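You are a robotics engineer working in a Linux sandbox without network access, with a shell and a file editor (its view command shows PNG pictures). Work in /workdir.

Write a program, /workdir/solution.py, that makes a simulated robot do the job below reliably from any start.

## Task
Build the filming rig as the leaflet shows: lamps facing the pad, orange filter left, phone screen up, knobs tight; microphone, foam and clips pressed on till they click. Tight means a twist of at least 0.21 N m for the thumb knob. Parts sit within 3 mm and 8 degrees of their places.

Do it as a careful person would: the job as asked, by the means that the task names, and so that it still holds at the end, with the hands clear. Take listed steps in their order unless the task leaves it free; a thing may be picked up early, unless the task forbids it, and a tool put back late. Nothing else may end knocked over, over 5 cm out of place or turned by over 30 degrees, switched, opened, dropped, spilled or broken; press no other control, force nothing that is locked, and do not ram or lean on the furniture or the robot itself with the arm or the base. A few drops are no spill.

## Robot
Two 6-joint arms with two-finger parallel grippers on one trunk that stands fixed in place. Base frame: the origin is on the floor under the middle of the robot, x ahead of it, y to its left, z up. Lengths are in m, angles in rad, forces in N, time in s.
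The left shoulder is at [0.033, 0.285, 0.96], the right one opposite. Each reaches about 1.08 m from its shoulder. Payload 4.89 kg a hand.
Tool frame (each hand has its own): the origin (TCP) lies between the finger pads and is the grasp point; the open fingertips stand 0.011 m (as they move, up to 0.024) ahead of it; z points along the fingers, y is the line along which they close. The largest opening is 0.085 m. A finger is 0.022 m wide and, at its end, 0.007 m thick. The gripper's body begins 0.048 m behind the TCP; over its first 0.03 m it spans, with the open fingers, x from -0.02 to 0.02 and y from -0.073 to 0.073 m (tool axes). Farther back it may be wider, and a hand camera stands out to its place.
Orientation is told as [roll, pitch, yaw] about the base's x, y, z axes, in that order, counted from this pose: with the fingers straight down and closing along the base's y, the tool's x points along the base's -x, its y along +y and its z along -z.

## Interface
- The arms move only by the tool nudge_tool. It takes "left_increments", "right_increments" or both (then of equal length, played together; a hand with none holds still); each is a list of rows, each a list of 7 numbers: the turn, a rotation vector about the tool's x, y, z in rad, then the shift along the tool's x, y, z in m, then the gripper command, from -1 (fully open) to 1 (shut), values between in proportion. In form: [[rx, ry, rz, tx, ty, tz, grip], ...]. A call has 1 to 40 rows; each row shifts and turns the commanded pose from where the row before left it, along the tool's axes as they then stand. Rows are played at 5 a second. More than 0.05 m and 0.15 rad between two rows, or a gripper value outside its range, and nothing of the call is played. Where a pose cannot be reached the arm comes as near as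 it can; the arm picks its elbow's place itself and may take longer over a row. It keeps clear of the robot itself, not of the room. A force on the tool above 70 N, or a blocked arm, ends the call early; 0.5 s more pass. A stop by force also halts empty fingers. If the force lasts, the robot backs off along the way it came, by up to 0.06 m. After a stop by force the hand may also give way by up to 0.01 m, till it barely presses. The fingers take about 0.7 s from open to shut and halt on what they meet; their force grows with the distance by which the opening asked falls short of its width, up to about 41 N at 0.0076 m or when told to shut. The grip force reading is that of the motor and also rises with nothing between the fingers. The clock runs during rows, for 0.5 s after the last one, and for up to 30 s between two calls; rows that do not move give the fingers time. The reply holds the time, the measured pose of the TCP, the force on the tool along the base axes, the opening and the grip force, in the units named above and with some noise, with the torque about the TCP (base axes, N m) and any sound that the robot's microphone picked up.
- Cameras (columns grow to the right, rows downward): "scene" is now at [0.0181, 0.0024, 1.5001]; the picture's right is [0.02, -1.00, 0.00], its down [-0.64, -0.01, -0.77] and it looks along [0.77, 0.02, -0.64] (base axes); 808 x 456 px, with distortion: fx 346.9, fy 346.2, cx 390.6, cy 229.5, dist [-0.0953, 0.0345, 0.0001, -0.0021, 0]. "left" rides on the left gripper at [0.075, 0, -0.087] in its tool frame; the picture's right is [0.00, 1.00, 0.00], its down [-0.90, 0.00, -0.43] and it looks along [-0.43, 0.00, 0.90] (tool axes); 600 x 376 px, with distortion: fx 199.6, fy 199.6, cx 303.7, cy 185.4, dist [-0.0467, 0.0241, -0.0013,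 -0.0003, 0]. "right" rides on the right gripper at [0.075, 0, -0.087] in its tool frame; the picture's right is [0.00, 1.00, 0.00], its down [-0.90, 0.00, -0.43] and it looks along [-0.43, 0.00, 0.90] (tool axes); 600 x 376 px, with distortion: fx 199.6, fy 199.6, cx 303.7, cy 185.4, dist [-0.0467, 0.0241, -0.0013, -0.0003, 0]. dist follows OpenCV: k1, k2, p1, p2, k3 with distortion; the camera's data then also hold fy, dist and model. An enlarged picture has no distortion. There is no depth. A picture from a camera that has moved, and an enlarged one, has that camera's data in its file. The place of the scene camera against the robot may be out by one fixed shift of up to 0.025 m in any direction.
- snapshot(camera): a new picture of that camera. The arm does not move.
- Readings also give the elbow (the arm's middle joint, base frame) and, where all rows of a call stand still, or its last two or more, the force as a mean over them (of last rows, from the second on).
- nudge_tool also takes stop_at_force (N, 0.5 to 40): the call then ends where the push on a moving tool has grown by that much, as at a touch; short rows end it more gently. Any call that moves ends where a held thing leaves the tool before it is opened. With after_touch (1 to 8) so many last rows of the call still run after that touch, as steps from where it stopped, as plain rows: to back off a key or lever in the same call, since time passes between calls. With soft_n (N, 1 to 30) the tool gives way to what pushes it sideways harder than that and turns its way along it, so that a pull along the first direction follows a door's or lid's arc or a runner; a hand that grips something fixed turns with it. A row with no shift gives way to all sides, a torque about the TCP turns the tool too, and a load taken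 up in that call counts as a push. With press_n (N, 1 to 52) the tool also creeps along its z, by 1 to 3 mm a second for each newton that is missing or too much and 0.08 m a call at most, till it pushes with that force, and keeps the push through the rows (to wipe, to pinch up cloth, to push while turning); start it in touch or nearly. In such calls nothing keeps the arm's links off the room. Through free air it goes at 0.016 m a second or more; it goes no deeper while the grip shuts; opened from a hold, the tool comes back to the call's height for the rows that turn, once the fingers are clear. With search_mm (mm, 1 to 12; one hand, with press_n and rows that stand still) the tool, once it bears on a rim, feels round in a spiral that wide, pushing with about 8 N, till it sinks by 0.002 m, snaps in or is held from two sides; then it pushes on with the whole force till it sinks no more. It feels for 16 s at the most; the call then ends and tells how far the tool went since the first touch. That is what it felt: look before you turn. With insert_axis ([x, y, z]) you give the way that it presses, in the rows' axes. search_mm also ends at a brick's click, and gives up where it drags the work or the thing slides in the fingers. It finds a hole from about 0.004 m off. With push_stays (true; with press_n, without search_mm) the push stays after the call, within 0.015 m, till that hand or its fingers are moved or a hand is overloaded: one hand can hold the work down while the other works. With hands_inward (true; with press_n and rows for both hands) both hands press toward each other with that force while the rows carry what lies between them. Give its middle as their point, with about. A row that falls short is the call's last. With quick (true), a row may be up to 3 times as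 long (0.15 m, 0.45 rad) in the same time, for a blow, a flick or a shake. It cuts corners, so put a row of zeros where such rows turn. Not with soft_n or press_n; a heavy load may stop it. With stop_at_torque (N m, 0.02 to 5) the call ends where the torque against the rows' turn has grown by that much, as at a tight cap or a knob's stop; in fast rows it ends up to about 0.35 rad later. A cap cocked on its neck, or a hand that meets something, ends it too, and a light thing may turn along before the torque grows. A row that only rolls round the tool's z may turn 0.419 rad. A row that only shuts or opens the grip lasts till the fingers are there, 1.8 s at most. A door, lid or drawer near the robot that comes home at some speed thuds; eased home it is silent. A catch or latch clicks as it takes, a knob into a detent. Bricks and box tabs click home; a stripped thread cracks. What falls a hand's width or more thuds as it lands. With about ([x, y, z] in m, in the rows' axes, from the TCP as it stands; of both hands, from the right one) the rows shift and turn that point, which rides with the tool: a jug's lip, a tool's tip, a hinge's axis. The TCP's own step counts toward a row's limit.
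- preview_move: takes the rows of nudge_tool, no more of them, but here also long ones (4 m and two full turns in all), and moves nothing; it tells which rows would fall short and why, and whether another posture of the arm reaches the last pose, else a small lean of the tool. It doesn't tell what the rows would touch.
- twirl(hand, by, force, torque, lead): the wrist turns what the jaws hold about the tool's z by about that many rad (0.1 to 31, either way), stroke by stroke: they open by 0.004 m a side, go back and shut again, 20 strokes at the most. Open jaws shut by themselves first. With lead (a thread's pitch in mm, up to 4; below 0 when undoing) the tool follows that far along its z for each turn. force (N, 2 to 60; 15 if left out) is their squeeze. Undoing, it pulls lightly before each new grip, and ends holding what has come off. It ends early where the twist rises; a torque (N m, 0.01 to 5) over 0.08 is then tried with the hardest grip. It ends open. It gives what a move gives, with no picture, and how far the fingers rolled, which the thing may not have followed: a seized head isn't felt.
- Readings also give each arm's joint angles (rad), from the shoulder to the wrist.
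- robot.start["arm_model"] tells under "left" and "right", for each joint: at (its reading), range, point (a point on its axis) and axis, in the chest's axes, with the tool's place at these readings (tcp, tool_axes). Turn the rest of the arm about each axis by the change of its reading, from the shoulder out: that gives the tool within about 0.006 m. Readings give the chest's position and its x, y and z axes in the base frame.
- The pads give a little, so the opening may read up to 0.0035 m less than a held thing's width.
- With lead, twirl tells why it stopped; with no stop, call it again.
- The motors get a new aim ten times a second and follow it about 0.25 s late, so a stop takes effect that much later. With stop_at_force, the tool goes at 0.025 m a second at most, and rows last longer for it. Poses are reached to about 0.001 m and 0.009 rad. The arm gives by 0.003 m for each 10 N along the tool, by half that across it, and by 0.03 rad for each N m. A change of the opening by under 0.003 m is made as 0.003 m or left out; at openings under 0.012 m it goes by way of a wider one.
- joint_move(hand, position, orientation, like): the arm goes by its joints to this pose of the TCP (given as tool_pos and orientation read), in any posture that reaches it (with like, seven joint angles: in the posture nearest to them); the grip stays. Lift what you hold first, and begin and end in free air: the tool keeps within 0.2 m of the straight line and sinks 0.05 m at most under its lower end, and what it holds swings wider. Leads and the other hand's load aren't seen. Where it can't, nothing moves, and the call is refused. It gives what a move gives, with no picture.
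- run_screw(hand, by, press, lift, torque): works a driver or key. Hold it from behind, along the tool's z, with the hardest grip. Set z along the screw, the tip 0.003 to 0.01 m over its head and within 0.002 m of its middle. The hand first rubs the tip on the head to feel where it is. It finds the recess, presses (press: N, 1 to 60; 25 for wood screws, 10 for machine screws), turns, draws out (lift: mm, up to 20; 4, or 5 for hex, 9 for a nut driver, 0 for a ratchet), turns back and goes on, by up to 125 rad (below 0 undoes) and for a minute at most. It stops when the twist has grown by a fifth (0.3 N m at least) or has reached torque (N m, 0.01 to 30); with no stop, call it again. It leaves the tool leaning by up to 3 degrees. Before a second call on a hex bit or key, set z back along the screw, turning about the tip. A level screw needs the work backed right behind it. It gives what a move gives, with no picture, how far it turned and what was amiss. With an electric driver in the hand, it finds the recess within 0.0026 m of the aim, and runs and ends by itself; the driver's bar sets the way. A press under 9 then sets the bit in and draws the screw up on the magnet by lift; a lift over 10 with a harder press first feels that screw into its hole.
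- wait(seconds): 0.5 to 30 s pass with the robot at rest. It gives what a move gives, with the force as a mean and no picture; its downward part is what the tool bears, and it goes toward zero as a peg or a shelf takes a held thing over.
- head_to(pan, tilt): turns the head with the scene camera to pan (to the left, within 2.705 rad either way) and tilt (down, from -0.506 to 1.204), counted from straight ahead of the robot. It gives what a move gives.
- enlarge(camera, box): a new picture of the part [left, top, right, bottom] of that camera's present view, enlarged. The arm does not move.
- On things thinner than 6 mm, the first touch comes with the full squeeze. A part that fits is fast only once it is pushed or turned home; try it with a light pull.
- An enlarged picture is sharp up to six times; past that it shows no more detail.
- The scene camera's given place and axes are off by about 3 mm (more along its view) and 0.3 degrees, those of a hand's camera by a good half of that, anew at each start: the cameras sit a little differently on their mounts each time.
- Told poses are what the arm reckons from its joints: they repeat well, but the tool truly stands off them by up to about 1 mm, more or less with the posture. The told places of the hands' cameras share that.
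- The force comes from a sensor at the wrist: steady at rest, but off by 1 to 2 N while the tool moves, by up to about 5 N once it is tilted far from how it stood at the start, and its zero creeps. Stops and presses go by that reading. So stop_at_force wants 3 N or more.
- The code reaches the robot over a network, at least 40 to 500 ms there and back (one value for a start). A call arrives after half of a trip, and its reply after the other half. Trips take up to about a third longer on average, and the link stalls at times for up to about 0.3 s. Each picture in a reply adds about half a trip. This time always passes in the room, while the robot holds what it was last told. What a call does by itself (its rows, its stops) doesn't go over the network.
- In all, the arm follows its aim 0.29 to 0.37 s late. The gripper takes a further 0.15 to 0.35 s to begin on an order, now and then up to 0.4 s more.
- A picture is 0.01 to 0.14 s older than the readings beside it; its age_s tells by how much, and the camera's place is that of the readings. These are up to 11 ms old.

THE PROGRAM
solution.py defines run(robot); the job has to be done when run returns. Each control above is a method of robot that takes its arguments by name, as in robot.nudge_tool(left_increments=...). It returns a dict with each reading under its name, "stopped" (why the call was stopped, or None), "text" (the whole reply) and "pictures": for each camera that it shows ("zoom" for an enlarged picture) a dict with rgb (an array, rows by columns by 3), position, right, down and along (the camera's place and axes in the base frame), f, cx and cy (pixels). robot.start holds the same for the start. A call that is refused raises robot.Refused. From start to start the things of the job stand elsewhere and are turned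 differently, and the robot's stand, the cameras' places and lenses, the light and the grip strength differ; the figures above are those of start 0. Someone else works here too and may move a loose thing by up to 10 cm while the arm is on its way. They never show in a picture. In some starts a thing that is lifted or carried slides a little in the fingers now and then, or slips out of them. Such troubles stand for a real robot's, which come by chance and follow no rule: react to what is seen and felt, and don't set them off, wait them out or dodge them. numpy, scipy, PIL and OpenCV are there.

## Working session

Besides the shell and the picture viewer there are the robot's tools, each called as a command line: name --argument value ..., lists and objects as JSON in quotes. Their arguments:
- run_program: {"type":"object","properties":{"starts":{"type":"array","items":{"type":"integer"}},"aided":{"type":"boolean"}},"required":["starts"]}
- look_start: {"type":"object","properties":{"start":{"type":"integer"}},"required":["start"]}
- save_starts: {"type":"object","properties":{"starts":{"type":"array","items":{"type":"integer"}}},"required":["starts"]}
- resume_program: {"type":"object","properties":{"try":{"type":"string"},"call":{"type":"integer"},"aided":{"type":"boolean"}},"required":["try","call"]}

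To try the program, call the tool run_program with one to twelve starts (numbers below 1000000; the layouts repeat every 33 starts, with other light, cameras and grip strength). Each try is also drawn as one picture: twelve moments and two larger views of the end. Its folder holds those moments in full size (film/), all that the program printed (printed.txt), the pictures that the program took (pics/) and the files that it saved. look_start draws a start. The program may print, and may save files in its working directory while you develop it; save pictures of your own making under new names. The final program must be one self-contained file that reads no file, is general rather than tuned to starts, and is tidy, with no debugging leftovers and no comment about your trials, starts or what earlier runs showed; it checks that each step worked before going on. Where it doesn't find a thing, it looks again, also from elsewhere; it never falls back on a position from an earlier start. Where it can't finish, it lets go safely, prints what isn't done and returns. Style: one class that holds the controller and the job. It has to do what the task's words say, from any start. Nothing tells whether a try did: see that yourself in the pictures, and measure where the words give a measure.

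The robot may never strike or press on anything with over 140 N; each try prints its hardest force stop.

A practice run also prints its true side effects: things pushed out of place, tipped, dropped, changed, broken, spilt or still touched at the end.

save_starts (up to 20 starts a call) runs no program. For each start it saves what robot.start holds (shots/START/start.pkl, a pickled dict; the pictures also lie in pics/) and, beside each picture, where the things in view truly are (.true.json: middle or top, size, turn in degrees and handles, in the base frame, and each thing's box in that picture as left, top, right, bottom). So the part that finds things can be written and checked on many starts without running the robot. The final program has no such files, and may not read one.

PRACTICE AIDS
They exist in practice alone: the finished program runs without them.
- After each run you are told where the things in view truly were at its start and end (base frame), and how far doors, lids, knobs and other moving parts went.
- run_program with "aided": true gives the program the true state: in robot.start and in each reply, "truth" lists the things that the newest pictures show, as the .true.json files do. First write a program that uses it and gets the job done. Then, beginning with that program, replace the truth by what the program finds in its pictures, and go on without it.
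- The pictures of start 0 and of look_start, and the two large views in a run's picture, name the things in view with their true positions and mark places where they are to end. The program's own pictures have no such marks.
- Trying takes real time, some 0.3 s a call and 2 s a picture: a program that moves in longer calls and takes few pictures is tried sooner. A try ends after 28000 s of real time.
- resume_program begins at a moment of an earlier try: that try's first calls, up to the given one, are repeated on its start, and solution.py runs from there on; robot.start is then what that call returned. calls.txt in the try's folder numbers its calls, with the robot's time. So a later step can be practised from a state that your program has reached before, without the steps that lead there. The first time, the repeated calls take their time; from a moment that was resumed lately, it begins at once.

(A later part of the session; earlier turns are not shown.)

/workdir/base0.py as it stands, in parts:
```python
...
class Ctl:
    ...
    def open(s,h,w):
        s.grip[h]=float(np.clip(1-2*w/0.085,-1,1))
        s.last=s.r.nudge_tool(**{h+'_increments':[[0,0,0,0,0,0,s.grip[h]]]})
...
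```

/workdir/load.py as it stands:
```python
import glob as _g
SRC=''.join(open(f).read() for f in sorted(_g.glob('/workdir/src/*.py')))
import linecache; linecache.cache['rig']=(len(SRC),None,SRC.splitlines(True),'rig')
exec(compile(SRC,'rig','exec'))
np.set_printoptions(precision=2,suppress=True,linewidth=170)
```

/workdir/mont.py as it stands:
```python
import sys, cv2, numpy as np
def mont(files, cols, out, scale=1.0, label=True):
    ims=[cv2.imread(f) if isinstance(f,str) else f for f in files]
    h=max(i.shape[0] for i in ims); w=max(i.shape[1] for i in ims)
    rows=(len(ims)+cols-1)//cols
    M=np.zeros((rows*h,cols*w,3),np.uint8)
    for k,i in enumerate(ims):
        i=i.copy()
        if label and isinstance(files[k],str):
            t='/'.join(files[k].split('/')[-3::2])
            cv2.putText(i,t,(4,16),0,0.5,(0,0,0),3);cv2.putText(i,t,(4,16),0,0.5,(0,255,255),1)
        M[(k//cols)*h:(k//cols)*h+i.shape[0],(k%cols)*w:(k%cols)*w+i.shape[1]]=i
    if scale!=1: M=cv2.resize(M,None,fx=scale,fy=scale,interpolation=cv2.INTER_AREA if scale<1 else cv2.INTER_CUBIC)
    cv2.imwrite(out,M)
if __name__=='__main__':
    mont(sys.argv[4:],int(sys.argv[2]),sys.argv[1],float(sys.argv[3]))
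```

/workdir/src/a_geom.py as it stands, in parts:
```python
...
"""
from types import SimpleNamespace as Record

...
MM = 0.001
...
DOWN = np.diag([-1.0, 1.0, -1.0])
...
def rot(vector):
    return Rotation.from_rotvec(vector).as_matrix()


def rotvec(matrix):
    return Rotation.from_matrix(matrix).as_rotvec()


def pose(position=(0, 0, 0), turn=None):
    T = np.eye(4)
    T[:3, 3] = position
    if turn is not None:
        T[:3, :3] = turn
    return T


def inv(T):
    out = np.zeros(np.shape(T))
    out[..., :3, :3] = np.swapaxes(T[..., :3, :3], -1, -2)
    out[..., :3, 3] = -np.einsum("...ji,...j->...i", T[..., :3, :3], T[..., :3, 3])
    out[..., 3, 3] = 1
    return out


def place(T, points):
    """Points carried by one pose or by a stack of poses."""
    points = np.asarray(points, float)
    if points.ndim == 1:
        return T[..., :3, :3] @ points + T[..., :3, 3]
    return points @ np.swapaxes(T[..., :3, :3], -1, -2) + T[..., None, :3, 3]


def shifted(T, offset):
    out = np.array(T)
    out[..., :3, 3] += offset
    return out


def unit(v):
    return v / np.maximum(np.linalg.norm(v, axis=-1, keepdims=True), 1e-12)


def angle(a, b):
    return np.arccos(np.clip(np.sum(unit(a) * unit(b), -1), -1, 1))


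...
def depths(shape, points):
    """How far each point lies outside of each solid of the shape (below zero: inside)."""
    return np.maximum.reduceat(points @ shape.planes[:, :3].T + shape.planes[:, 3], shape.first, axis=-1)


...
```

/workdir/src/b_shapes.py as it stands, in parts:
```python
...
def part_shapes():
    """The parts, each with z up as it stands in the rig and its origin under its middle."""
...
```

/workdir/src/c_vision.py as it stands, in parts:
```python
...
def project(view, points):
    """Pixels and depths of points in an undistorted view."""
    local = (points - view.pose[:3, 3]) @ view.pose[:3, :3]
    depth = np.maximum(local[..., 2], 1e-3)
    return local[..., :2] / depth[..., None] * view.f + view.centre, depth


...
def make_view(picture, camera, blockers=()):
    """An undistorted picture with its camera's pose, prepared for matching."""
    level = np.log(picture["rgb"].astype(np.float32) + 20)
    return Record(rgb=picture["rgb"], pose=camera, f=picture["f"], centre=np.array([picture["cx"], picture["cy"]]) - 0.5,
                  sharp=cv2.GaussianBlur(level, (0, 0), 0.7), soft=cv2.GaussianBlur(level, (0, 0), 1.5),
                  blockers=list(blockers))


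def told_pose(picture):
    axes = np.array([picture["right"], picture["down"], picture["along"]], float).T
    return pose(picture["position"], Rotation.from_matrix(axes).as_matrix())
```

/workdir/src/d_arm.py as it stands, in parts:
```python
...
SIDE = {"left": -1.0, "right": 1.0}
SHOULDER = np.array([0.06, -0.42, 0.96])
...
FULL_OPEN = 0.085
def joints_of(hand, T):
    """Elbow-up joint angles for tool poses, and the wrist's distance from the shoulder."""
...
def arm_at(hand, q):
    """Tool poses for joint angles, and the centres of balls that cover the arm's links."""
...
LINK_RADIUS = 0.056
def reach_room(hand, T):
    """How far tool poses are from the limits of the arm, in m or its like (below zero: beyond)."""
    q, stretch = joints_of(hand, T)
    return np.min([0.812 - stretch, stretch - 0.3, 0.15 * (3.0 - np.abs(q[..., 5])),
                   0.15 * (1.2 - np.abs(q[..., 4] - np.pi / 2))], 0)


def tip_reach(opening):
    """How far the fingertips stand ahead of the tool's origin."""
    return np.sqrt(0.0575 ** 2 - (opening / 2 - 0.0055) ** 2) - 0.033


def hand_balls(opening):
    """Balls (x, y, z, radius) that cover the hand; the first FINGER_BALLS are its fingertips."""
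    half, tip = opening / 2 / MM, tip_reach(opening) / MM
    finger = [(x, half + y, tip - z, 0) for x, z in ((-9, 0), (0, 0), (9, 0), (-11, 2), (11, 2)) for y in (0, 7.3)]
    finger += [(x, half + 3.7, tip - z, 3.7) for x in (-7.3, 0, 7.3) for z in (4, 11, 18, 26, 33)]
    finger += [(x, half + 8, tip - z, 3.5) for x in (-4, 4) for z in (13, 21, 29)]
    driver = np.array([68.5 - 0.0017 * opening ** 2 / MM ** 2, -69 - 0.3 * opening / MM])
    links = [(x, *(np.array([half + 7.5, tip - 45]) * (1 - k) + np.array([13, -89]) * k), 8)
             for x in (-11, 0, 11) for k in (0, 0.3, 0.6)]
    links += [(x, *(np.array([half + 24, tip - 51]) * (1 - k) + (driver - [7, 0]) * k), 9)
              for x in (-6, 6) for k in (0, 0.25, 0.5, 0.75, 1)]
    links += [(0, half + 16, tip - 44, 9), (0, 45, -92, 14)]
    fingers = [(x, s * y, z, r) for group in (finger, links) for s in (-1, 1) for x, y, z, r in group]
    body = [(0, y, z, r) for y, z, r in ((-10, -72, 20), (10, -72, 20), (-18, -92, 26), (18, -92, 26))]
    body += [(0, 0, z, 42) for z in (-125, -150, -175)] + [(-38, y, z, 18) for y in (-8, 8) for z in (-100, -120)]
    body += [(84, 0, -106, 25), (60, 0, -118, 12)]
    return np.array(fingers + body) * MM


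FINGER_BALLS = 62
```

View /workdir/start0/pics/000_scene.png

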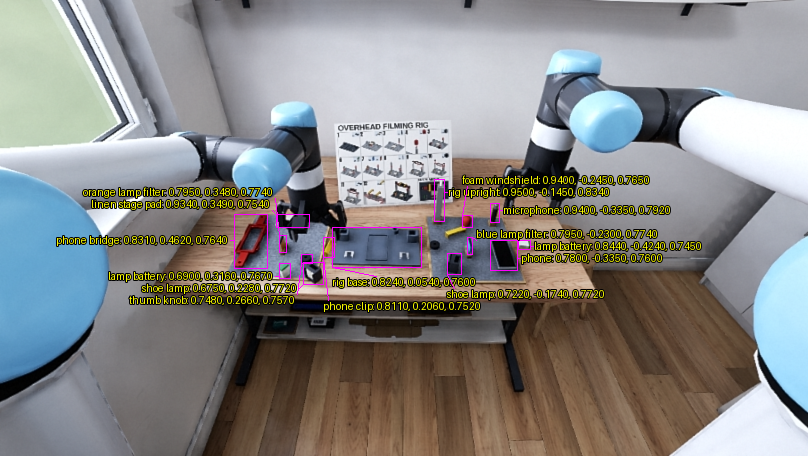

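View /workdir/tmp/leaf.png

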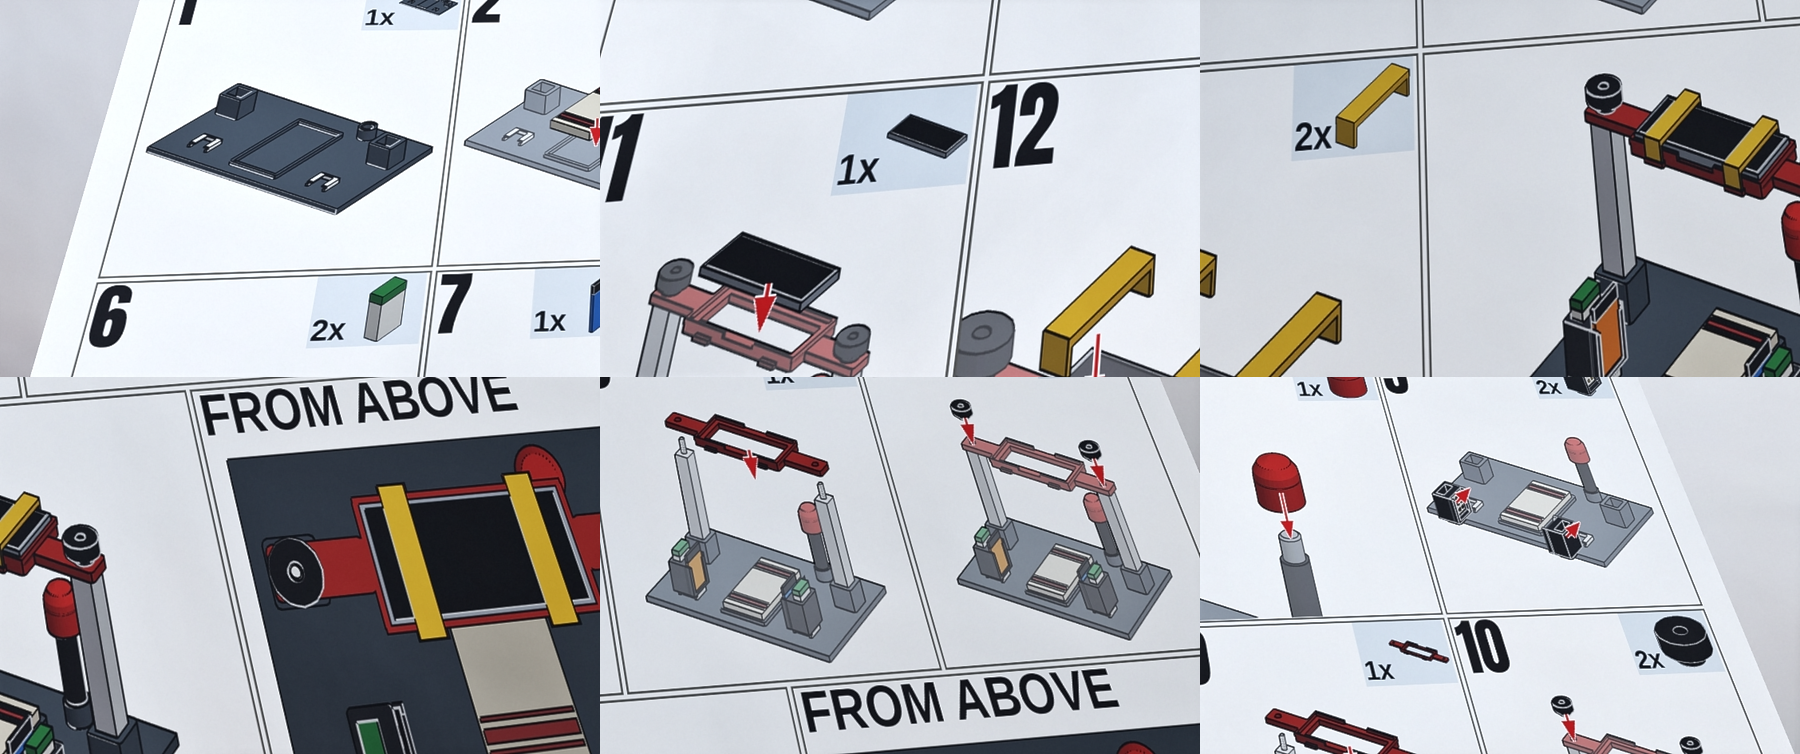

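```bash
cd /workdir && cat measure.py; ls shots/0 shots/0/pics; cat shots/0/pics/*scene*.true.json | head -c 2500; df -h /workdir; free -m; nproc
```

```text
# bundle fit: part poses + hand-eye + per-view wobble + face offsets
import pickle,sys
exec(''.join(open(f'/workdir/src/{n}.py').read() for n in ['a_geom','b_shapes','c_vision']))
from mont import mont
np.set_printoptions(precision=2,suppress=True,linewidth=170)
SH=part_shapes()
C=pickle.load(open('/workdir/tmp/close.pkl','rb'))
def P(x,y,z,yaw,k,R=np.eye(3)):
    R=rot(Z*np.radians(yaw))@R; return pose(np.array([x,y,z])-R@SH[k].middle,R)
def overlay(view,things):
    im=view.rgb[...,::-1].copy()
    for sh,T in things:
        i=visible_edges(sh,T,view)
        for u,v in project(view,place(T,sh.edge[i]))[0]: cv2.circle(im,(int(u*8),int(v*8)),7,(0,255,0),-1,cv2.LINE_AA,3)
    return im
def face_keys(sh,kind):
    keys=[];duals=[]
    for p,t,n1,n2 in zip(sh.edge,sh.tangent,sh.face1,sh.face2):
        if n1@n2>0.999:
            n2=np.cross(t,n1); n2=n2*np.sign(n2@p+1e-9)
        A=np.linalg.pinv(np.array([n1,n2])); row=[]
        for n,a in zip((n1,n2),A.T):
            k=np.argmax(abs(n)); c=p[:2]
            if kind=='base' and np.hypot(*(p[:2]-[.055,.065]))<0.012: c=p[:2]-[.055,.065]; rnd=True
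            elif kind=='bridge' and np.hypot(abs(p[0])-.11,p[1])<0.006: c=p[:2]-[.11*np.sign(p[0]),0]; rnd=True
            else: rnd=kind in('microphone','foam','knob') or kind=='upright' and np.hypot(*c)<0.005
            if abs(n[k])>0.999 and not(rnd and k<2):
                sym=k<2 and not(kind=='base' and k==1 or kind=='lamp' and k==0)
                row.append(('xyz'[k]+'%.1f'%(abs(p[k])*1000 if sym else p[k]*1000),a*np.sign(n[k])*(np.sign(p[k]) if sym else 1)))
            elif rnd:
                row.append((('r%.0f'%(np.hypot(*c)*1000) if abs(n[2])<0.01 else 'cone%.2f'%n[2]),a*np.sign(n[:2]@c)))
            else: row.append((None,a))
        keys.append(row)
    return keys
def bundle(items,cal=None,free=True,show=None):
    # items: (kind,T,pics,calkey)
    cals=sorted({i[3] for i in items}); cal=cal or {}
    E={c:cal.get(c,np.eye(4)) for c in cals}
    Ts=[i[1] for i in items]; V=[[make_view(p,told_pose(p)) for p in i[2]] for i in items]
    W=[[np.zeros(3) for p in i[2]] for i in items]
    FK={i[0]:face_keys(SH[i[0]],i[0]) for i in items}
    names=sorted({(k,n) for k in FK for row in FK[k] for n,a in row if n}); ni={n:j for j,n in enumerate(names)}
    off=np.zeros(len(names)); nv=sum(map(len,V))
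    o1=6*len(items); o2=o1+6*len(cals); o3=o2+3*nv; N=o3+len(names)
    import copy
    for it,reach in enumerate([5,4,3,3,2,2,1.5,1.5,1,1,0.8,0.8,.6,.6]):
        H=np.zeros((N,N));g=np.zeros(N);vi=0;cnt=np.zeros(len(names)); cur=[]
        for a,(kind,_,pics,ck) in enumerate(items):
            sh=copy.copy(SH[kind]); D=np.zeros((len(sh.edge),3,len(names)))
            for e,row in enumerate(FK[kind]):
                for n,d in row:
                    if n: D[e,:,ni[kind,n]]+=d
            edge=sh.edge+D@off; cur.append(edge)
            for b,(v,p) in enumerate(zip(V[a],pics)):
                v.pose=shifted(told_pose(p)@E[ck],W[a][b]); T=Ts[a]
                i=visible_edges(sh,T,v)
                if len(i)>5:
                    pts=place(T,edge[i]); n,con=find_edges(v,pts,sh.tangent[i]@T[:3,:3].T,reach*MM)
                    eye=v.pose[:3,3]; miss=((pts-eye)*n).sum(1)
                    w=np.clip((con-.03)/.12,0,1)*sh.weight[i]/(1+(miss/(0.35*reach*MM))**2)**2/(0.5*MM)**2
                    J=np.zeros((len(i),N)); J[:,6*a:6*a+6]=np.c_[n,np.cross(pts-T[:3,3],n)]
                    c=o1+6*cals.index(ck); R=v.pose[:3,:3]
                    J[:,c:c+6]=-np.c_[n@R,np.cross(pts-eye,n)@R]; J[:,o2+3*vi:o2+3*vi+3]=-n
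                    J[:,o3:]=np.einsum('ij,ijk->ik',n@T[:3,:3],D[i]); cnt+=(J[:,o3:]**2*w[:,None]).sum(0)*(0.5*MM)**2
                    H+=J.T@(J*w[:,None]); g+=J.T@(w*miss)
                vi+=1
        pr=np.r_[np.tile([.01,.01,.01,.1,.1,.1],len(items)),np.tile([.002]*3+[.004]*3,len(cals)),np.full(3*nv,0.0003),np.full(len(names),0.001 if it>1 and free else 1e-6)]
        x0=np.r_[np.zeros(o1),np.concatenate([np.r_[E[c][:3,3],rotvec(E[c][:3,:3])] for c in cals]),np.concatenate([w for ws in W for w in ws]),off]
        d=-np.linalg.solve(H+np.diag(pr**-2.),g+x0*pr**-2.)
        for a in range(len(items)): Ts[a]=pose(Ts[a][:3,3]+d[6*a:6*a+3],rot(d[6*a+3:6*a+6])@Ts[a][:3,:3])
        for j,c in enumerate(cals): e=d[o1+6*j:o1+6*j+6]; E[c]=E[c]@pose(e[:3],rot(e[3:]))
        vi=0
        for ws in W:
            for w in ws: w+=d[o2+3*vi:o2+3*vi+3]; vi+=1
        off+=d[o3:]
    for c in cals: print('cal',c,E[c][:3,3]*1000,np.degrees(rotvec(E[c][:3,:3])))
    print('wobble',np.std([w for ws in W for w in ws],0)*1000)
    for a,i in enumerate(items): print(i[0],place(Ts[a],SH[i[0]].middle)*1000,'z0 %.1f'%(Ts[a][2,3]*1000),np.degrees(rotvec(Ts[a][:3,:3])))
    for k in FK: print(k,' '.join('%s:%+.2f(%d)'%(n,off[ni[kk,n]]*1000,cnt[ni[kk,n]]) for kk,n in names if kk==k and cnt[ni[kk,n]]>2))
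    return Ts,V,E
if __name__=='__main__':
    d=C[2];e=C[7]
    items=[('base',P(.763,.069,.76,-89,'base'),d['shoeR']+d['sockR']+d['ring']+d['base'],'2r'),('base',P(.763,.069,.76,-89,'base'),d['shoeL'],'2l'),
     ('lamp',P(.679,-.188,.7725,-7,'lamp'),d['lamp'],'2r'),('blue filter',P(.745,-.23,.774,-90,'blue filter'),d['filter'],'2r'),
     ('foam',P(.797,-.437,.755,-131,'foam',rot(Y*np.pi/2)),d['foam'],'2r'),('microphone',P(.89,-.335,.792,0,'microphone'),d['mic'],'2r'),
     ('phone',P(.73,-.335,.7605,0,'phone'),d['phone'],'2r'),('upright',P(.9,-.145,.834,0,'upright'),d['stud']+d['uprt'],'2r'),
     ('battery',P(.619,.402,.759,-123,'battery'),d['bat'],'2l'),('bridge',P(.79,.477,.7645,-1,'bridge'),d['bridge']+d['bridgeA']+d['bridgeB'],'2l'),
     ('knob',P(.829,.287,.7575,0,'knob'),d['knob'],'2l'),('pad',P(.877,.378,.7545,-89,'pad'),d['pad']+d['bridge'],'2l'),
     ('clip',P(.788,.224,.757,-133,'clip'),e['clip'],'7l')]
    def best(k,c,vs,Rs):
        vs=[make_view(p,told_pose(p)) for p in vs]
        r=[refine(SH[k],P(*c,y,k,R),vs[:5],[.005]*3+[.1]*3,reaches=(6,5,4,3,2,1)) for R in Rs for y in range(0,360,15)]
        return max(r,key=lambda x:x[1])[0]
    import os
    if not os.path.exists('tmp/init.pkl'):
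        pickle.dump([best('foam',(.797,-.437,.755),d['foam'],[rot(Y*np.pi/2)]),best('lamp',(.587,-.224,.756),e['lampA'],[rot(Y*np.pi/2)]),best('lamp',(.61,.166,.76),e['lampB'],[rot(X*np.pi/2),rot(-X*np.pi/2)])],open('tmp/init.pkl','wb'))
    I=pickle.load(open('tmp/init.pkl','rb'))
    items[4]=('foam',I[0],d['foam'],'2r'); items+=[('lamp',I[1],e['lampA'],'7r'),('lamp',I[2],e['lampB'],'7l')]
    Ts,V,E=bundle(items)
    pickle.dump((items,Ts,V,E),open('tmp/bundle.pkl','wb'))
shots/0:
pics
start.pkl

shots/0/pics:
000_left.json
000_left.png
000_left.true.json
000_right.json
000_right.png
000_right.true.json
000_scene.json
000_scene.png
000_scene.true.json
{"time_s": 0.0, "things": [{"name": "rig base", "centre": [0.824, 0.054, 0.76], "size": [0.27, 0.17, 0.04], "yaw": -90.0, "tilt": 0, "foot_top_z": [0.74, 0.78], "box": [332, 227, 421, 267]}, {"name": "linen stage pad", "centre": [0.934, 0.349, 0.754], "size": [0.058, 0.11, 0.013], "yaw": -3.0, "tilt": 0, "foot_top_z": [0.748, 0.761], "box": [276, 214, 309, 227]}, {"name": "shoe lamp", "centre": [0.675, 0.228, 0.772], "size": [0.032, 0.04, 0.049], "yaw": 144.0, "tilt": 0, "foot_top_z": [0.748, 0.797], "box": [303, 262, 323, 284]}, {"name": "lamp battery", "centre": [0.69, 0.316, 0.767], "size": [0.011, 0.027, 0.038], "yaw": 59.0, "tilt": 0, "foot_top_z": [0.748, 0.786], "box": [279, 263, 290, 278]}, {"name": "orange lamp filter", "centre": [0.795, 0.348, 0.774], "size": [0.003, 0.035, 0.052], "yaw": -91.0, "tilt": 0, "foot_top_z": [0.748, 0.8], "box": [279, 235, 286, 252]}, {"name": "rig upright", "centre": [0.949, 0.261, 0.834], "size": [0.02, 0.02, 0.172], "yaw": -91.0, "tilt": 0, "foot_top_z": [0.748, 0.92]}, {"name": "shoe lamp", "centre": [0.722, -0.174, 0.772], "size": [0.032, 0.04, 0.049], "yaw": 73.0, "tilt": 0, "foot_top_z":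 [0.748, 0.797], "box": [447, 253, 461, 274]}, {"name": "lamp battery", "centre": [0.844, -0.424, 0.745], "size": [0.011, 0.027, 0.038], "yaw": 82.0, "tilt": 90, "foot_top_z": [0.74, 0.751], "box": [518, 240, 530, 249]}, {"name": "blue lamp filter", "centre": [0.795, -0.23, 0.774], "size": [0.003, 0.035, 0.052], "yaw": -90.0, "tilt": 0, "foot_top_z": [0.748, 0.8], "box": [467, 237, 472, 254]}, {"name": "rig upright", "centre": [0.95, -0.145, 0.834], "size": [0.02, 0.02, 0.172], "yaw": -90.0, "tilt": 0, "foot_top_z": [0.748, 0.92], "box": [434, 179, 444, 221]}, {"name": "phone bridge", "centre": [0.831, 0.462, 0.764], "size": [0.249, 0.072, 0.013], "yaw": -1.0, "tilt": 0, "foot_top_z": [0.758, 0.771], "box": [234, 214, 267, 268]}, {"name": "phone", "centre": [0.78, -0.335, 0.76], "size": [0.125, 0.056, 0.009], "yaw": 0.0, "tilt": 0, "foot_top_z": [0.756, 0.765], "box": [490, 240, 517, 270]}, {"name": "microphone", "centre": [0.94, -0.335, 0.792], "size": [0.018, 0.018, 0.088], "yaw": -90.0, "tilt": 0, "foot_top_z": [0.748, 0.836], "box": [490, 203, 499, 222]}, {"name": "foam windshield", "centre": [0.94, -0.245, 0.765], "size": [0.03, 0.03, 0.034], "yaw": -90.0, "tilt": 0, "foot_top_z": [0.748, 0.782], "box": [462, 215, 472, 227]}, {"name": "thumb knob", "centre": [0.748, 0.266, 0.757], "size": [0.032, 0.032, 0.019], "yaw": -173.Filesystem      Size  Used Avail Use% Mounted on
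/dev/vda        252G  3.2G   78G   4% /
               total        used        free      shared  buff/cache   available
Mem:            3984         370        2521          13        1311        3614
Swap:              0           0           0
2
```

```bash
cd /workdir && rm tmp/bundle.pkl tmp/close2.pkl tmp/close2r.pkl tmp/close7.pkl tmp/close7r.pkl tmp/close0.pkl && python - <<'E'
import re
s=open('src/d_arm.py').read()
old=s[s.index('def hand_balls'):]
new='''def hand_balls(opening):
    """Balls (x, y, z, radius) that cover the hand; the first FINGER_BALLS are its fingertips."""
    half, tip = opening / 2 / MM, tip_reach(opening) / MM
    finger = [(x, half + y, tip - z, 0) for x, z in ((-10, 0), (0, 0), (10, 0), (-11, 2), (11, 2)) for y in (0, 7.3)]
    finger += [(x, half + 3.7, tip - z, 3.7) for x in (-7.3, 0, 7.3) for z in (4, 11, 18, 26, 33)]
    finger += [(x, half + 9.5, tip - z, 4) for x in (-3.5, 3.5) for z in (12, 21, 30)]
    inner, outer = np.array([half + 7.5, tip - 45]), np.array([half + 24, tip - 51])
    links = [(x, *(inner + k * ([13, -89] - inner)), 8) for x in (-11, 0, 11) for k in (0, 0.3, 0.6)]
    links += [(x, *(outer + k * ([64, -70 - 0.26 * opening / MM] - outer)), 9)
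              for x in (-6, 6) for k in (0, 0.25, 0.5, 0.75, 1)]
    links += [(0, half + 14, tip - 42, 9), (0, 45, -92, 14)]
    fingers = [(x, s * y, z, r) for group in (finger, links) for s in (-1, 1) for x, y, z, r in group]
    body = [(0, y, z, r) for y, z, r in ((-10, -70, 21), (10, -70, 21), (-18, -92, 28), (18, -92, 28))]
    body += [(0, 0, z, 42) for z in (-125, -150, -175)] + [(-38, y, z, 19) for y in (-8, 8) for z in (-98, -116)]
    body += [(84, 0, -106, 25), (60, 0, -118, 12)]
    return np.array(fingers + body) * MM


FINGER_BALLS = 62
'''
open('src/d_arm.py','w').write(s.replace(old,new))
E
python - <<'E'
import sys; sys.path.insert(0,'/workdir')
from load import *
import pickle
from mont import mont
G=pickle.load(open('/workdir/tmp/grip.pkl','rb'))
ims=[]
for p in G[:6]:
    v=make_view(p,told_pose(p)); im=p['rgb'][...,::-1].copy()
    b=hand_balls(max(p['w'],0)); px,d=project(v,place(p['T'],b[:,:3]))
    for (u,w),dd,r in zip(px,d,b[:,3]): cv2.circle(im,(int(u*8),int(w*8)),max(4,int(8*r*v.f/dd)),(0,255,0),1,cv2.LINE_AA,3)
    ims.append(im)
mont(ims,3,'/workdir/tmp/a.png',1)
E
cat start0/pics/000_left.json
```

```text
{"position": [0.5191, 0.1782, 1.073], "right": [0.0021, 1.0, -0.0023], "down": [0.9025, -0.0009, 0.4306], "along": [0.4306, -0.003, -0.9025], "f": 199.6, "cx": 303.7, "cy": 185.4, "fy": 199.6, "dist": [-0.0467, 0.0241, -0.0013, -0.0003, 0], "model": "radial", "age_s": 0.107}
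```

View /workdir/tmp/a.png

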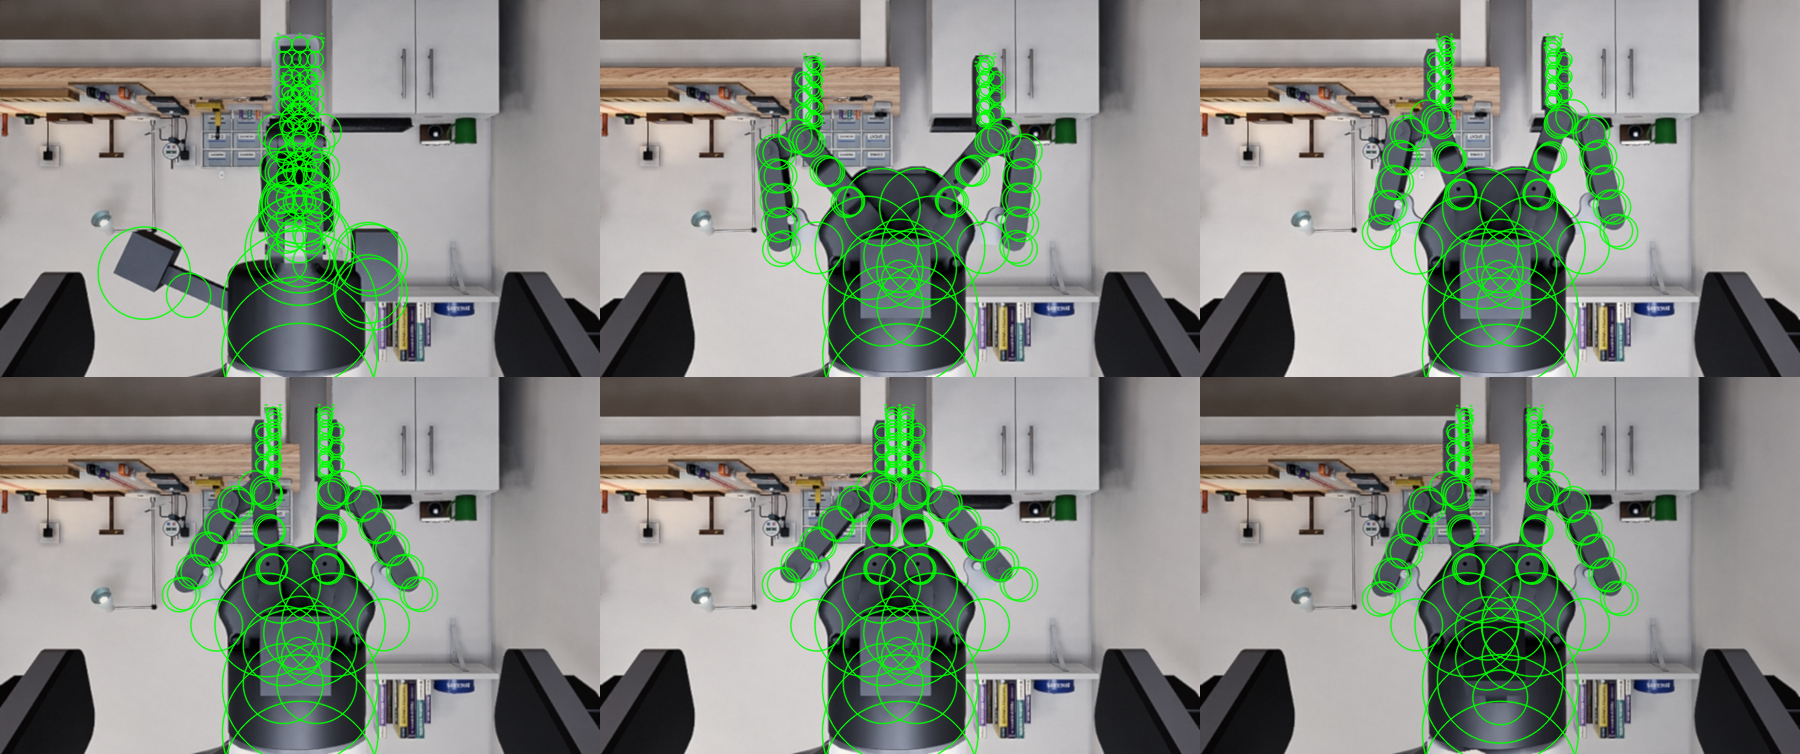

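View /workdir/start0/pics/000_right.png

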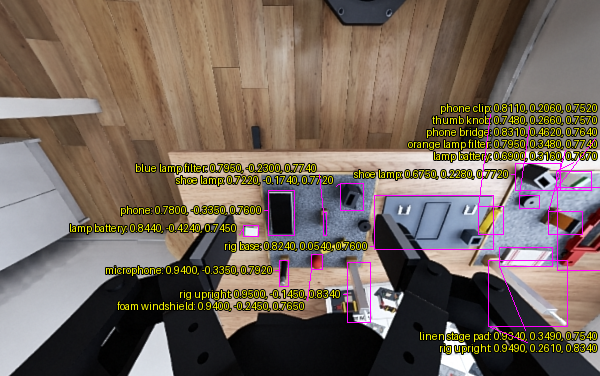

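```bash
cd /workdir && cat >> src/d_arm.py <<'E'
HAND_MIDDLE, HAND_RADIUS = np.array([0, 0, -0.09]), 0.135


def line(A, B, step=0.02):
    """Poses on the straight way from A to B, without A."""
    shift, turn = B[:3, 3] - A[:3, 3], rotvec(B[:3, :3] @ A[:3, :3].T)
    count = int(max(np.linalg.norm(shift) / step, np.linalg.norm(turn) / (5 * step))) + 1
    return np.array([pose(A[:3, 3] + k * shift, rot(k * turn) @ A[:3, :3]) for k in np.arange(1, count + 1) / count])


def swing(hand, A, B):
    """Poses on the way from A to B by the joints, without A; it starts and ends gently."""
    qa, qb = joints_of(hand, A)[0], joints_of(hand, B)[0]
    probe = arm_at(hand, np.linspace(qa, qb, 21))[0]
    steps = inv(probe[:-1]) @ probe[1:]
    count = int(26 * max(np.linalg.norm(steps[:, :3, 3], axis=1).max() / 0.045,
                         np.linalg.norm(rotvec(steps[:, :3, :3]), axis=1).max() / 0.14)) + 1
    share = np.arange(1, count + 1) / count
    share -= 0.045 * np.sin(2 * np.pi * share)
    return np.concatenate([arm_at(hand, qa + share[:-1, None] * (qb - qa))[0], B[None]])


def raised(hand, T, height):
    """The pose that much higher, drawn in toward the shoulder as far as reach demands."""
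    inward = unit((SHOULDER * [1, SIDE[hand], 1] - T[:3, 3]) * [1, 1, 0])
    options = np.array([shifted(T, height * Z + back * inward) for back in np.arange(0, 0.3, 0.01)])
    return options[np.argmax(reach_room(hand, options) >= min(0.004, reach_room(hand, T)))]


def gap_to(shape, T, points, radii, far=0.05):
    """The distance of each ball from a thing, counted up to far."""
    local = place(inv(T), points)
    gaps = np.linalg.norm(np.maximum(np.maximum(shape.low - local, local - shape.high), 0), axis=-1) - radii
    near = gaps < far
    exact = depths(shape, local[near]).min(-1) - np.broadcast_to(radii, gaps.shape)[near]
    gaps[near] = np.where(exact + np.broadcast_to(radii, gaps.shape)[near] > 0, np.maximum(exact, gaps[near]), exact)
    return np.minimum(gaps, far)
E
cat > src/m_class.py <<'E'


# ---------------------------------------------------------------- the robot and its job

TABLE = 0.74
PARKED = {name: pose((0.45, -0.5 * side, 1.1), DOWN) for name, side in SIDE.items()}


class Trouble(Exception):
    """A step did not work out."""


class RigBuilder:
    """Controls the robot and does the job."""

    def __init__(self, robot):
        self.robot, self.reply = robot, robot.start
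        self.shapes = part_shapes()
        self.things, self.fixtures, self.hands = [], [], {}
        for name in SIDE:
            hand = self.hands[name] = Record(name=name, gap=FULL_OPEN, load=None, lens=robot.start["pictures"][name])
            hand.aim = self.measured(hand)
            hand.mount = hand.told_mount = inv(hand.aim) @ told_pose(hand.lens)

    # ------------------------------------------------------------ moving

    def reading(self, hand, name):
        return np.array(self.reply[f"{hand.name}_{name}"], float)

    def measured(self, hand):
        turn = Rotation.from_euler("xyz", self.reading(hand, "orientation")).as_matrix()
        return pose(self.reading(hand, "tool_pos"), turn @ DOWN)

    def play(self, hand, poses, rest=2, **options):
        """Sends the hand through the poses and lets it come to rest. Tells whether it went all the way."""
        chain = np.array([hand.aim, *poses] + [poses[-1] if len(poses) else hand.aim] * rest)
        steps = inv(chain[:-1]) @ chain[1:]
        rows = np.c_[rotvec(steps[:, :3, :3]), steps[:, :3, 3], np.full(len(steps), 1 - 2 * hand.gap / FULL_OPEN)]
        for chunk in np.array_split(rows.round(7), -(-len(rows) // 40)):
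            self.reply = self.robot.nudge_tool(**{hand.name + "_increments": chunk.tolist()}, **options)
            if self.reply["stopped"]:
                break
        here = self.measured(hand)
        miss = np.linalg.norm(here[:3, 3] - chain[-1, :3, 3])
        hand.aim = here if self.reply["stopped"] or miss > 1.5 * MM else chain[-1]
        return not self.reply["stopped"] and miss < 4 * MM

    def set_gap(self, hand, gap):
        hand.gap = float(np.clip(gap, 0, FULL_OPEN))
        self.play(hand, [], 1)

    def opening(self, hand):
        return float(np.clip(self.reading(hand, "opening"), 0, FULL_OPEN))

    def clearance(self, hand, poses, balls, ignore=()):
        """For each pose, how near the arm and the balls that ride on its tool come to anything."""
        links = arm_at(hand.name, joints_of(hand.name, poses)[0])[1]
        points = np.concatenate([place(poses, balls[:, :3]), links], 1)
        radii = np.r_[balls[:, 3], np.full(links.shape[1], LINK_RADIUS)]
        gaps = np.minimum((points[..., 2] - radii).min(1) - TABLE, 0.05)
        middles = place(poses, HAND_MIDDLE)
        extent = np.max(np.linalg.norm(balls[:, :3] - HAND_MIDDLE, axis=1) + balls[:, 3])
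        for thing in self.things + self.fixtures:
            if thing is hand.load or any(thing is other for other in ignore):
                continue
            near = gap_to(thing.shape, thing.pose, middles, extent) < 0.05
            gaps[near] = np.minimum(gaps[near], gap_to(thing.shape, thing.pose, points[near], radii).min(1))
            gaps = np.minimum(gaps, gap_to(thing.shape, thing.pose, links, LINK_RADIUS).min(1))
        return gaps

    def outline(self, hand):
        """Balls that cover the hand as it is now, with what it holds."""
        balls = hand_balls(self.opening(hand))
        return np.vstack([balls, part_balls(hand.load.shape, hand.hold)]) if hand.load else balls

    def route(self, hand, goal):
        """A way to the goal that rises, swings over all things and sinks again; None if there is none."""
        balls = self.outline(hand)

        def ramps(T):
            least = min(self.clearance(hand, T[None], balls)[0] - 1.5 * MM, 10 * MM)
            for height in (0, 0.03, 0.07, 0.12, 0.18, 0.26):
                poses = np.concatenate([T[None], line(T, raised(hand.name, T, height), 0.025)]) if height else T[None]
                if self.clearance(hand, poses, balls).min() >= least:
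                    yield height, poses

        ups, downs = list(ramps(hand.aim)), list(ramps(goal))
        for (_, up), (_, down) in sorted(product(ups, downs), key=lambda pair: pair[0][0] + pair[1][0]):
            across = swing(hand.name, up[-1], down[-1])
            checked = np.concatenate([up[-1:], across])
            lowest = (place(checked, balls[:, :3])[..., 2] - balls[:, 3]).min()
            if lowest > TABLE + 0.065 and self.clearance(hand, checked, balls).min() > 0.018:
                return np.concatenate([up[1:], across, down[::-1][1:]])
        return None

    def travel(self, hand, goal):
        """Takes the hand to the goal through free air, with the other hand out of its way."""
        for other in self.hands.values():
            if other is not hand and np.linalg.norm(other.aim[:3, 3] - PARKED[other.name][:3, 3]) > 0.02:
                self.follow(other, PARKED[other.name])
        self.follow(hand, goal)

    def follow(self, hand, goal):
        way = self.route(hand, goal)
        if way is None:
            raise Trouble("no free way for the arm")
        if not self.play(hand, way):
            raise Trouble("the arm was held up on its way")

    # ------------------------------------------------------------ looking

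    def shoot(self, hand, point, radius):
        """An enlarged picture of the surroundings of a point, from where the hand is."""
        lens = hand.lens
        seen = place(inv(hand.aim @ hand.mount), point)
        ray = seen[:2] / seen[2]
        middle = lens["f"] * ray * (1 + lens["dist"][0] * (ray @ ray) + lens["dist"][1] * (ray @ ray) ** 2)
        size = np.array(lens["rgb"].shape[1::-1])
        half = size / 2 * np.clip(2 * lens["f"] * radius / seen[2] / size[1], 0.167, 1)
        middle = np.clip(middle + [lens["cx"], lens["cy"]], half, size - half)
        picture = self.robot.enlarge(camera=hand.name, box=np.r_[middle - half, middle + half].tolist())["pictures"]["zoom"]
        tool = told_pose(picture) @ inv(hand.told_mount)
        view = make_view(picture, tool @ hand.mount)
        view.tool = tool
        return view

    def survey_poses(self, hand, point):
        """Tool poses from which the camera looks down on a patch of the table, best first."""
        tilts = np.radians([0, 8, 16, 24, 32])
        turns = np.array([rot(-Y * tilt) @ rot(Z * np.radians(yaw)) @ DOWN @ hand.mount[:3, :3]
                          for tilt in tilts for yaw in (0, 10, -10, 180, 170, 190)])
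        sights = turns @ unit(np.array([0, -0.33, 1]))
        poses = np.array([pose(point - 0.4 * sight, turn) for turn, sight in zip(turns, sights)]) @ inv(hand.mount)
        cost = angle(sights, -Z) + 0.03 * np.abs(joints_of(hand.name, poses)[0] - joints_of(hand.name, hand.aim)[0]).max(1)
        cost += 0.5 * np.abs(turns[:, 0, 0])
        return poses[np.argsort(cost + 10 * (reach_room(hand.name, poses) < 0.005))]

    def survey(self):
        """Overlapping pictures of the whole working area."""
        views = []
        for name, columns in (("right", (-0.44, -0.2, 0.04)), ("left", (0.28, 0.52))):
            hand = self.hands[name]
            for row, x in enumerate((0.66, 0.82, 0.98)):
                for y in columns[::(-1) ** row]:
                    point = np.array([x, y, TABLE])
                    self.travel(hand, self.survey_poses(hand, point)[0])
                    views.append(self.shoot(hand, point, 0.14))
        return views
E
sed -i 's/^from types import SimpleNamespace as Record/from itertools import product\nfrom types import SimpleNamespace as Record/' src/a_geom.py
cat > solution.py <<'E'
import sys,os; sys.path.insert(0,'/workdir')
from load import *
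import pickle
def run(robot):
    b=RigBuilder(robot); out={}
    start=int(os.getcwd().split('start')[-1])
    def strip(v): return dict(rgb=v.rgb,pose=v.pose,f=v.f,centre=v.centre,tool=v.tool)
    for n,h in b.hands.items():
        b.travel(h,pose((0.62,-0.3*SIDE[n],1.05),DOWN))
        out[n]=dict(mount=h.mount,pics=[])
        for w in (0.085,0.02):
            b.set_gap(h,w); b.play(h,[],2)
            v=strip(b.shoot(h,place(h.aim,[0,0,-0.002]),0.04 if w>0.05 else 0.02)); v['w']=b.reading(h,'opening'); out[n]['pics'].append(v)
        b.set_gap(h,0.085)
    out['survey']=[strip(v) for v in b.survey()]
    for n,h in b.hands.items():
        b.follow(h,pose((0.3,-0.6*SIDE[n],1.2),rot(Z*SIDE[n]*-2.0)@DOWN))
    robot.head_to(pan=0,tilt=-0.5)
    os.makedirs('/workdir/data',exist_ok=True)
    pickle.dump(out,open(f'/workdir/data/s{start}.pkl','wb'))
E
python - <<'E'
import sys; sys.path.insert(0,'/workdir')
from load import *
import pickle
class Fake: pass
r=Fake(); r.start=pickle.load(open('shots/0/start.pkl','rb'))
b=RigBuilder(r)
for name, columns in (("right", (-0.44, -0.2, 0.04)), ("left", (0.28, 0.52))):
    h=b.hands[name]
    for x in (.66,.82,.98):
        for y in columns:
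            T=b.survey_poses(h,np.array([x,y,.74]))[0]; w=b.route(h,T); h.aim=T
            print(name,x,y,T[:3,3],joints_of(name,T)[0],'%.3f'%reach_room(name,T),len(w))
E
```

```text
right 0.66 -0.44 [ 0.59 -0.44  1.04] [-0.31  0.01  1.86  2.    1.61  2.83] 0.025 30
right 0.66 -0.2 [ 0.69 -0.2   1.05] [0.13 0.39 1.33 1.73 1.57 0.13] 0.170 30
right 0.66 0.04 [0.59 0.04 1.04] [ 0.55  0.44  1.32  1.88  1.5  -2.6 ] 0.060 30
right 0.82 -0.44 [ 0.75 -0.44  1.04] [-0.23  0.39  1.4   1.92  1.6   2.91] 0.014 59
right 0.82 -0.2 [ 0.85 -0.2   1.05] [0.11 0.84 0.61 1.45 1.57 0.11] 0.033 30
right 0.82 0.04 [0.75 0.04 1.04] [ 0.44  0.79  0.76  1.67  1.51 -2.7 ] 0.045 30
right 0.98 -0.44 [ 0.91 -0.44  1.04] [-0.19  0.84  0.67  1.64  1.6   2.96] 0.007 59
right 0.98 -0.2 [ 0.91 -0.19  1.04] [ 0.11  0.98  0.4   1.52  1.56 -2.86] 0.011 57
right 0.98 0.04 [0.83 0.04 1.01] [ 0.44  0.86  0.82  2.06  1.4  -2.74] 0.039 8
left 0.66 0.28 [0.69 0.28 1.05] [0.01 0.34 1.41 1.75 1.57 0.01] 0.180 5
left 0.66 0.52 [0.59 0.52 1.04] [-0.47  0.04  1.83  1.99  1.63  2.68] 0.048 30
left 0.82 0.28 [0.85 0.28 1.05] [0.01 0.77 0.73 1.5  1.57 0.01] 0.049 30
left 0.82 0.52 [0.75 0.52 1.04] [-0.35  0.41  1.37  1.91  1.62  2.79] 0.031 30
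left 0.98 0.28 [0.91 0.28 1.04] [ 0.01  0.89  0.57  1.6   1.57 -2.96] 0.007 57
left 0.98 0.52 [0.91 0.52 1.04] [-0.29  0.87  0.62  1.62  1.61  2.86] 0.021 57
```

```bash
cd /workdir && python - <<'E'
s=open('src/m_class.py').read()
s=s.replace("for yaw in (0, 10, -10, 180, 170, 190)])","for yaw in range(150, 211, 10)])").replace("0.03 * np.abs(joints_of","0.1 * np.abs(joints_of")
open('src/m_class.py','w').write(s)
import sys; sys.path.insert(0,'/workdir')
from load import *
import pickle
class Fake: pass
r=Fake(); r.start=pickle.load(open('shots/0/start.pkl','rb'))
b=RigBuilder(r)
for name, columns in (("right", (-0.44, -0.2, 0.04)), ("left", (0.28, 0.52))):
    h=b.hands[name]
    for i,x in enumerate((.66,.82,.98)):
        for y in columns[::(-1)**i]:
            T=b.survey_poses(h,np.array([x,y,.74]))[0]; w=b.route(h,T); h.aim=T
            print(name,x,y,T[:3,3],joints_of(name,T)[0],'%.3f'%reach_room(name,T),len(w))
E
```

```text
right 0.66 -0.44 [ 0.59 -0.44  1.04] [-0.31  0.01  1.86  2.    1.61  2.83] 0.025 30
right 0.66 -0.2 [ 0.59 -0.21  1.04] [0.15 0.12 1.74 2.   1.55 2.94] 0.009 8
right 0.66 0.04 [0.59 0.04 1.04] [ 0.55  0.44  1.32  1.88  1.5  -2.6 ] 0.060 56
right 0.82 0.04 [0.75 0.04 1.04] [ 0.44  0.79  0.76  1.67  1.51 -2.7 ] 0.045 6
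right 0.82 -0.2 [ 0.75 -0.19  1.04] [ 0.14  0.48  1.26  1.88  1.55 -2.83] 0.025 8
right 0.82 -0.44 [ 0.75 -0.43  1.04] [-0.21  0.4   1.38  1.92  1.6  -2.83] 0.026 7
right 0.98 -0.44 [ 0.91 -0.43  1.04] [-0.17  0.85  0.64  1.63  1.59 -2.79] 0.032 6
right 0.98 -0.2 [ 0.91 -0.19  1.04] [ 0.11  0.98  0.4   1.52  1.56 -2.86] 0.011 7
right 0.98 0.04 [0.83 0.04 1.01] [ 0.44  0.86  0.82  2.06  1.4  -2.74] 0.039 8
left 0.66 0.28 [0.59 0.28 1.04] [ 0.02  0.06  1.8   2.01  1.57 -2.95] 0.008 28
left 0.66 0.52 [0.59 0.52 1.04] [-0.47  0.04  1.83  1.99  1.63  2.68] 0.048 57
left 0.82 0.52 [0.75 0.52 1.04] [-0.35  0.41  1.37  1.91  1.62  2.79] 0.031 5
left 0.82 0.28 [0.75 0.29 1.04] [-0.01  0.43  1.34  1.91  1.57  2.79] 0.032 7
left 0.98 0.28 [0.91 0.29 1.04] [-0.    0.89  0.57  1.6   1.57  2.79] 0.028 6
left 0.98 0.52 [0.91 0.52 1.04] [-0.29  0.87  0.62  1.62  1.61  2.86] 0.021 7
```

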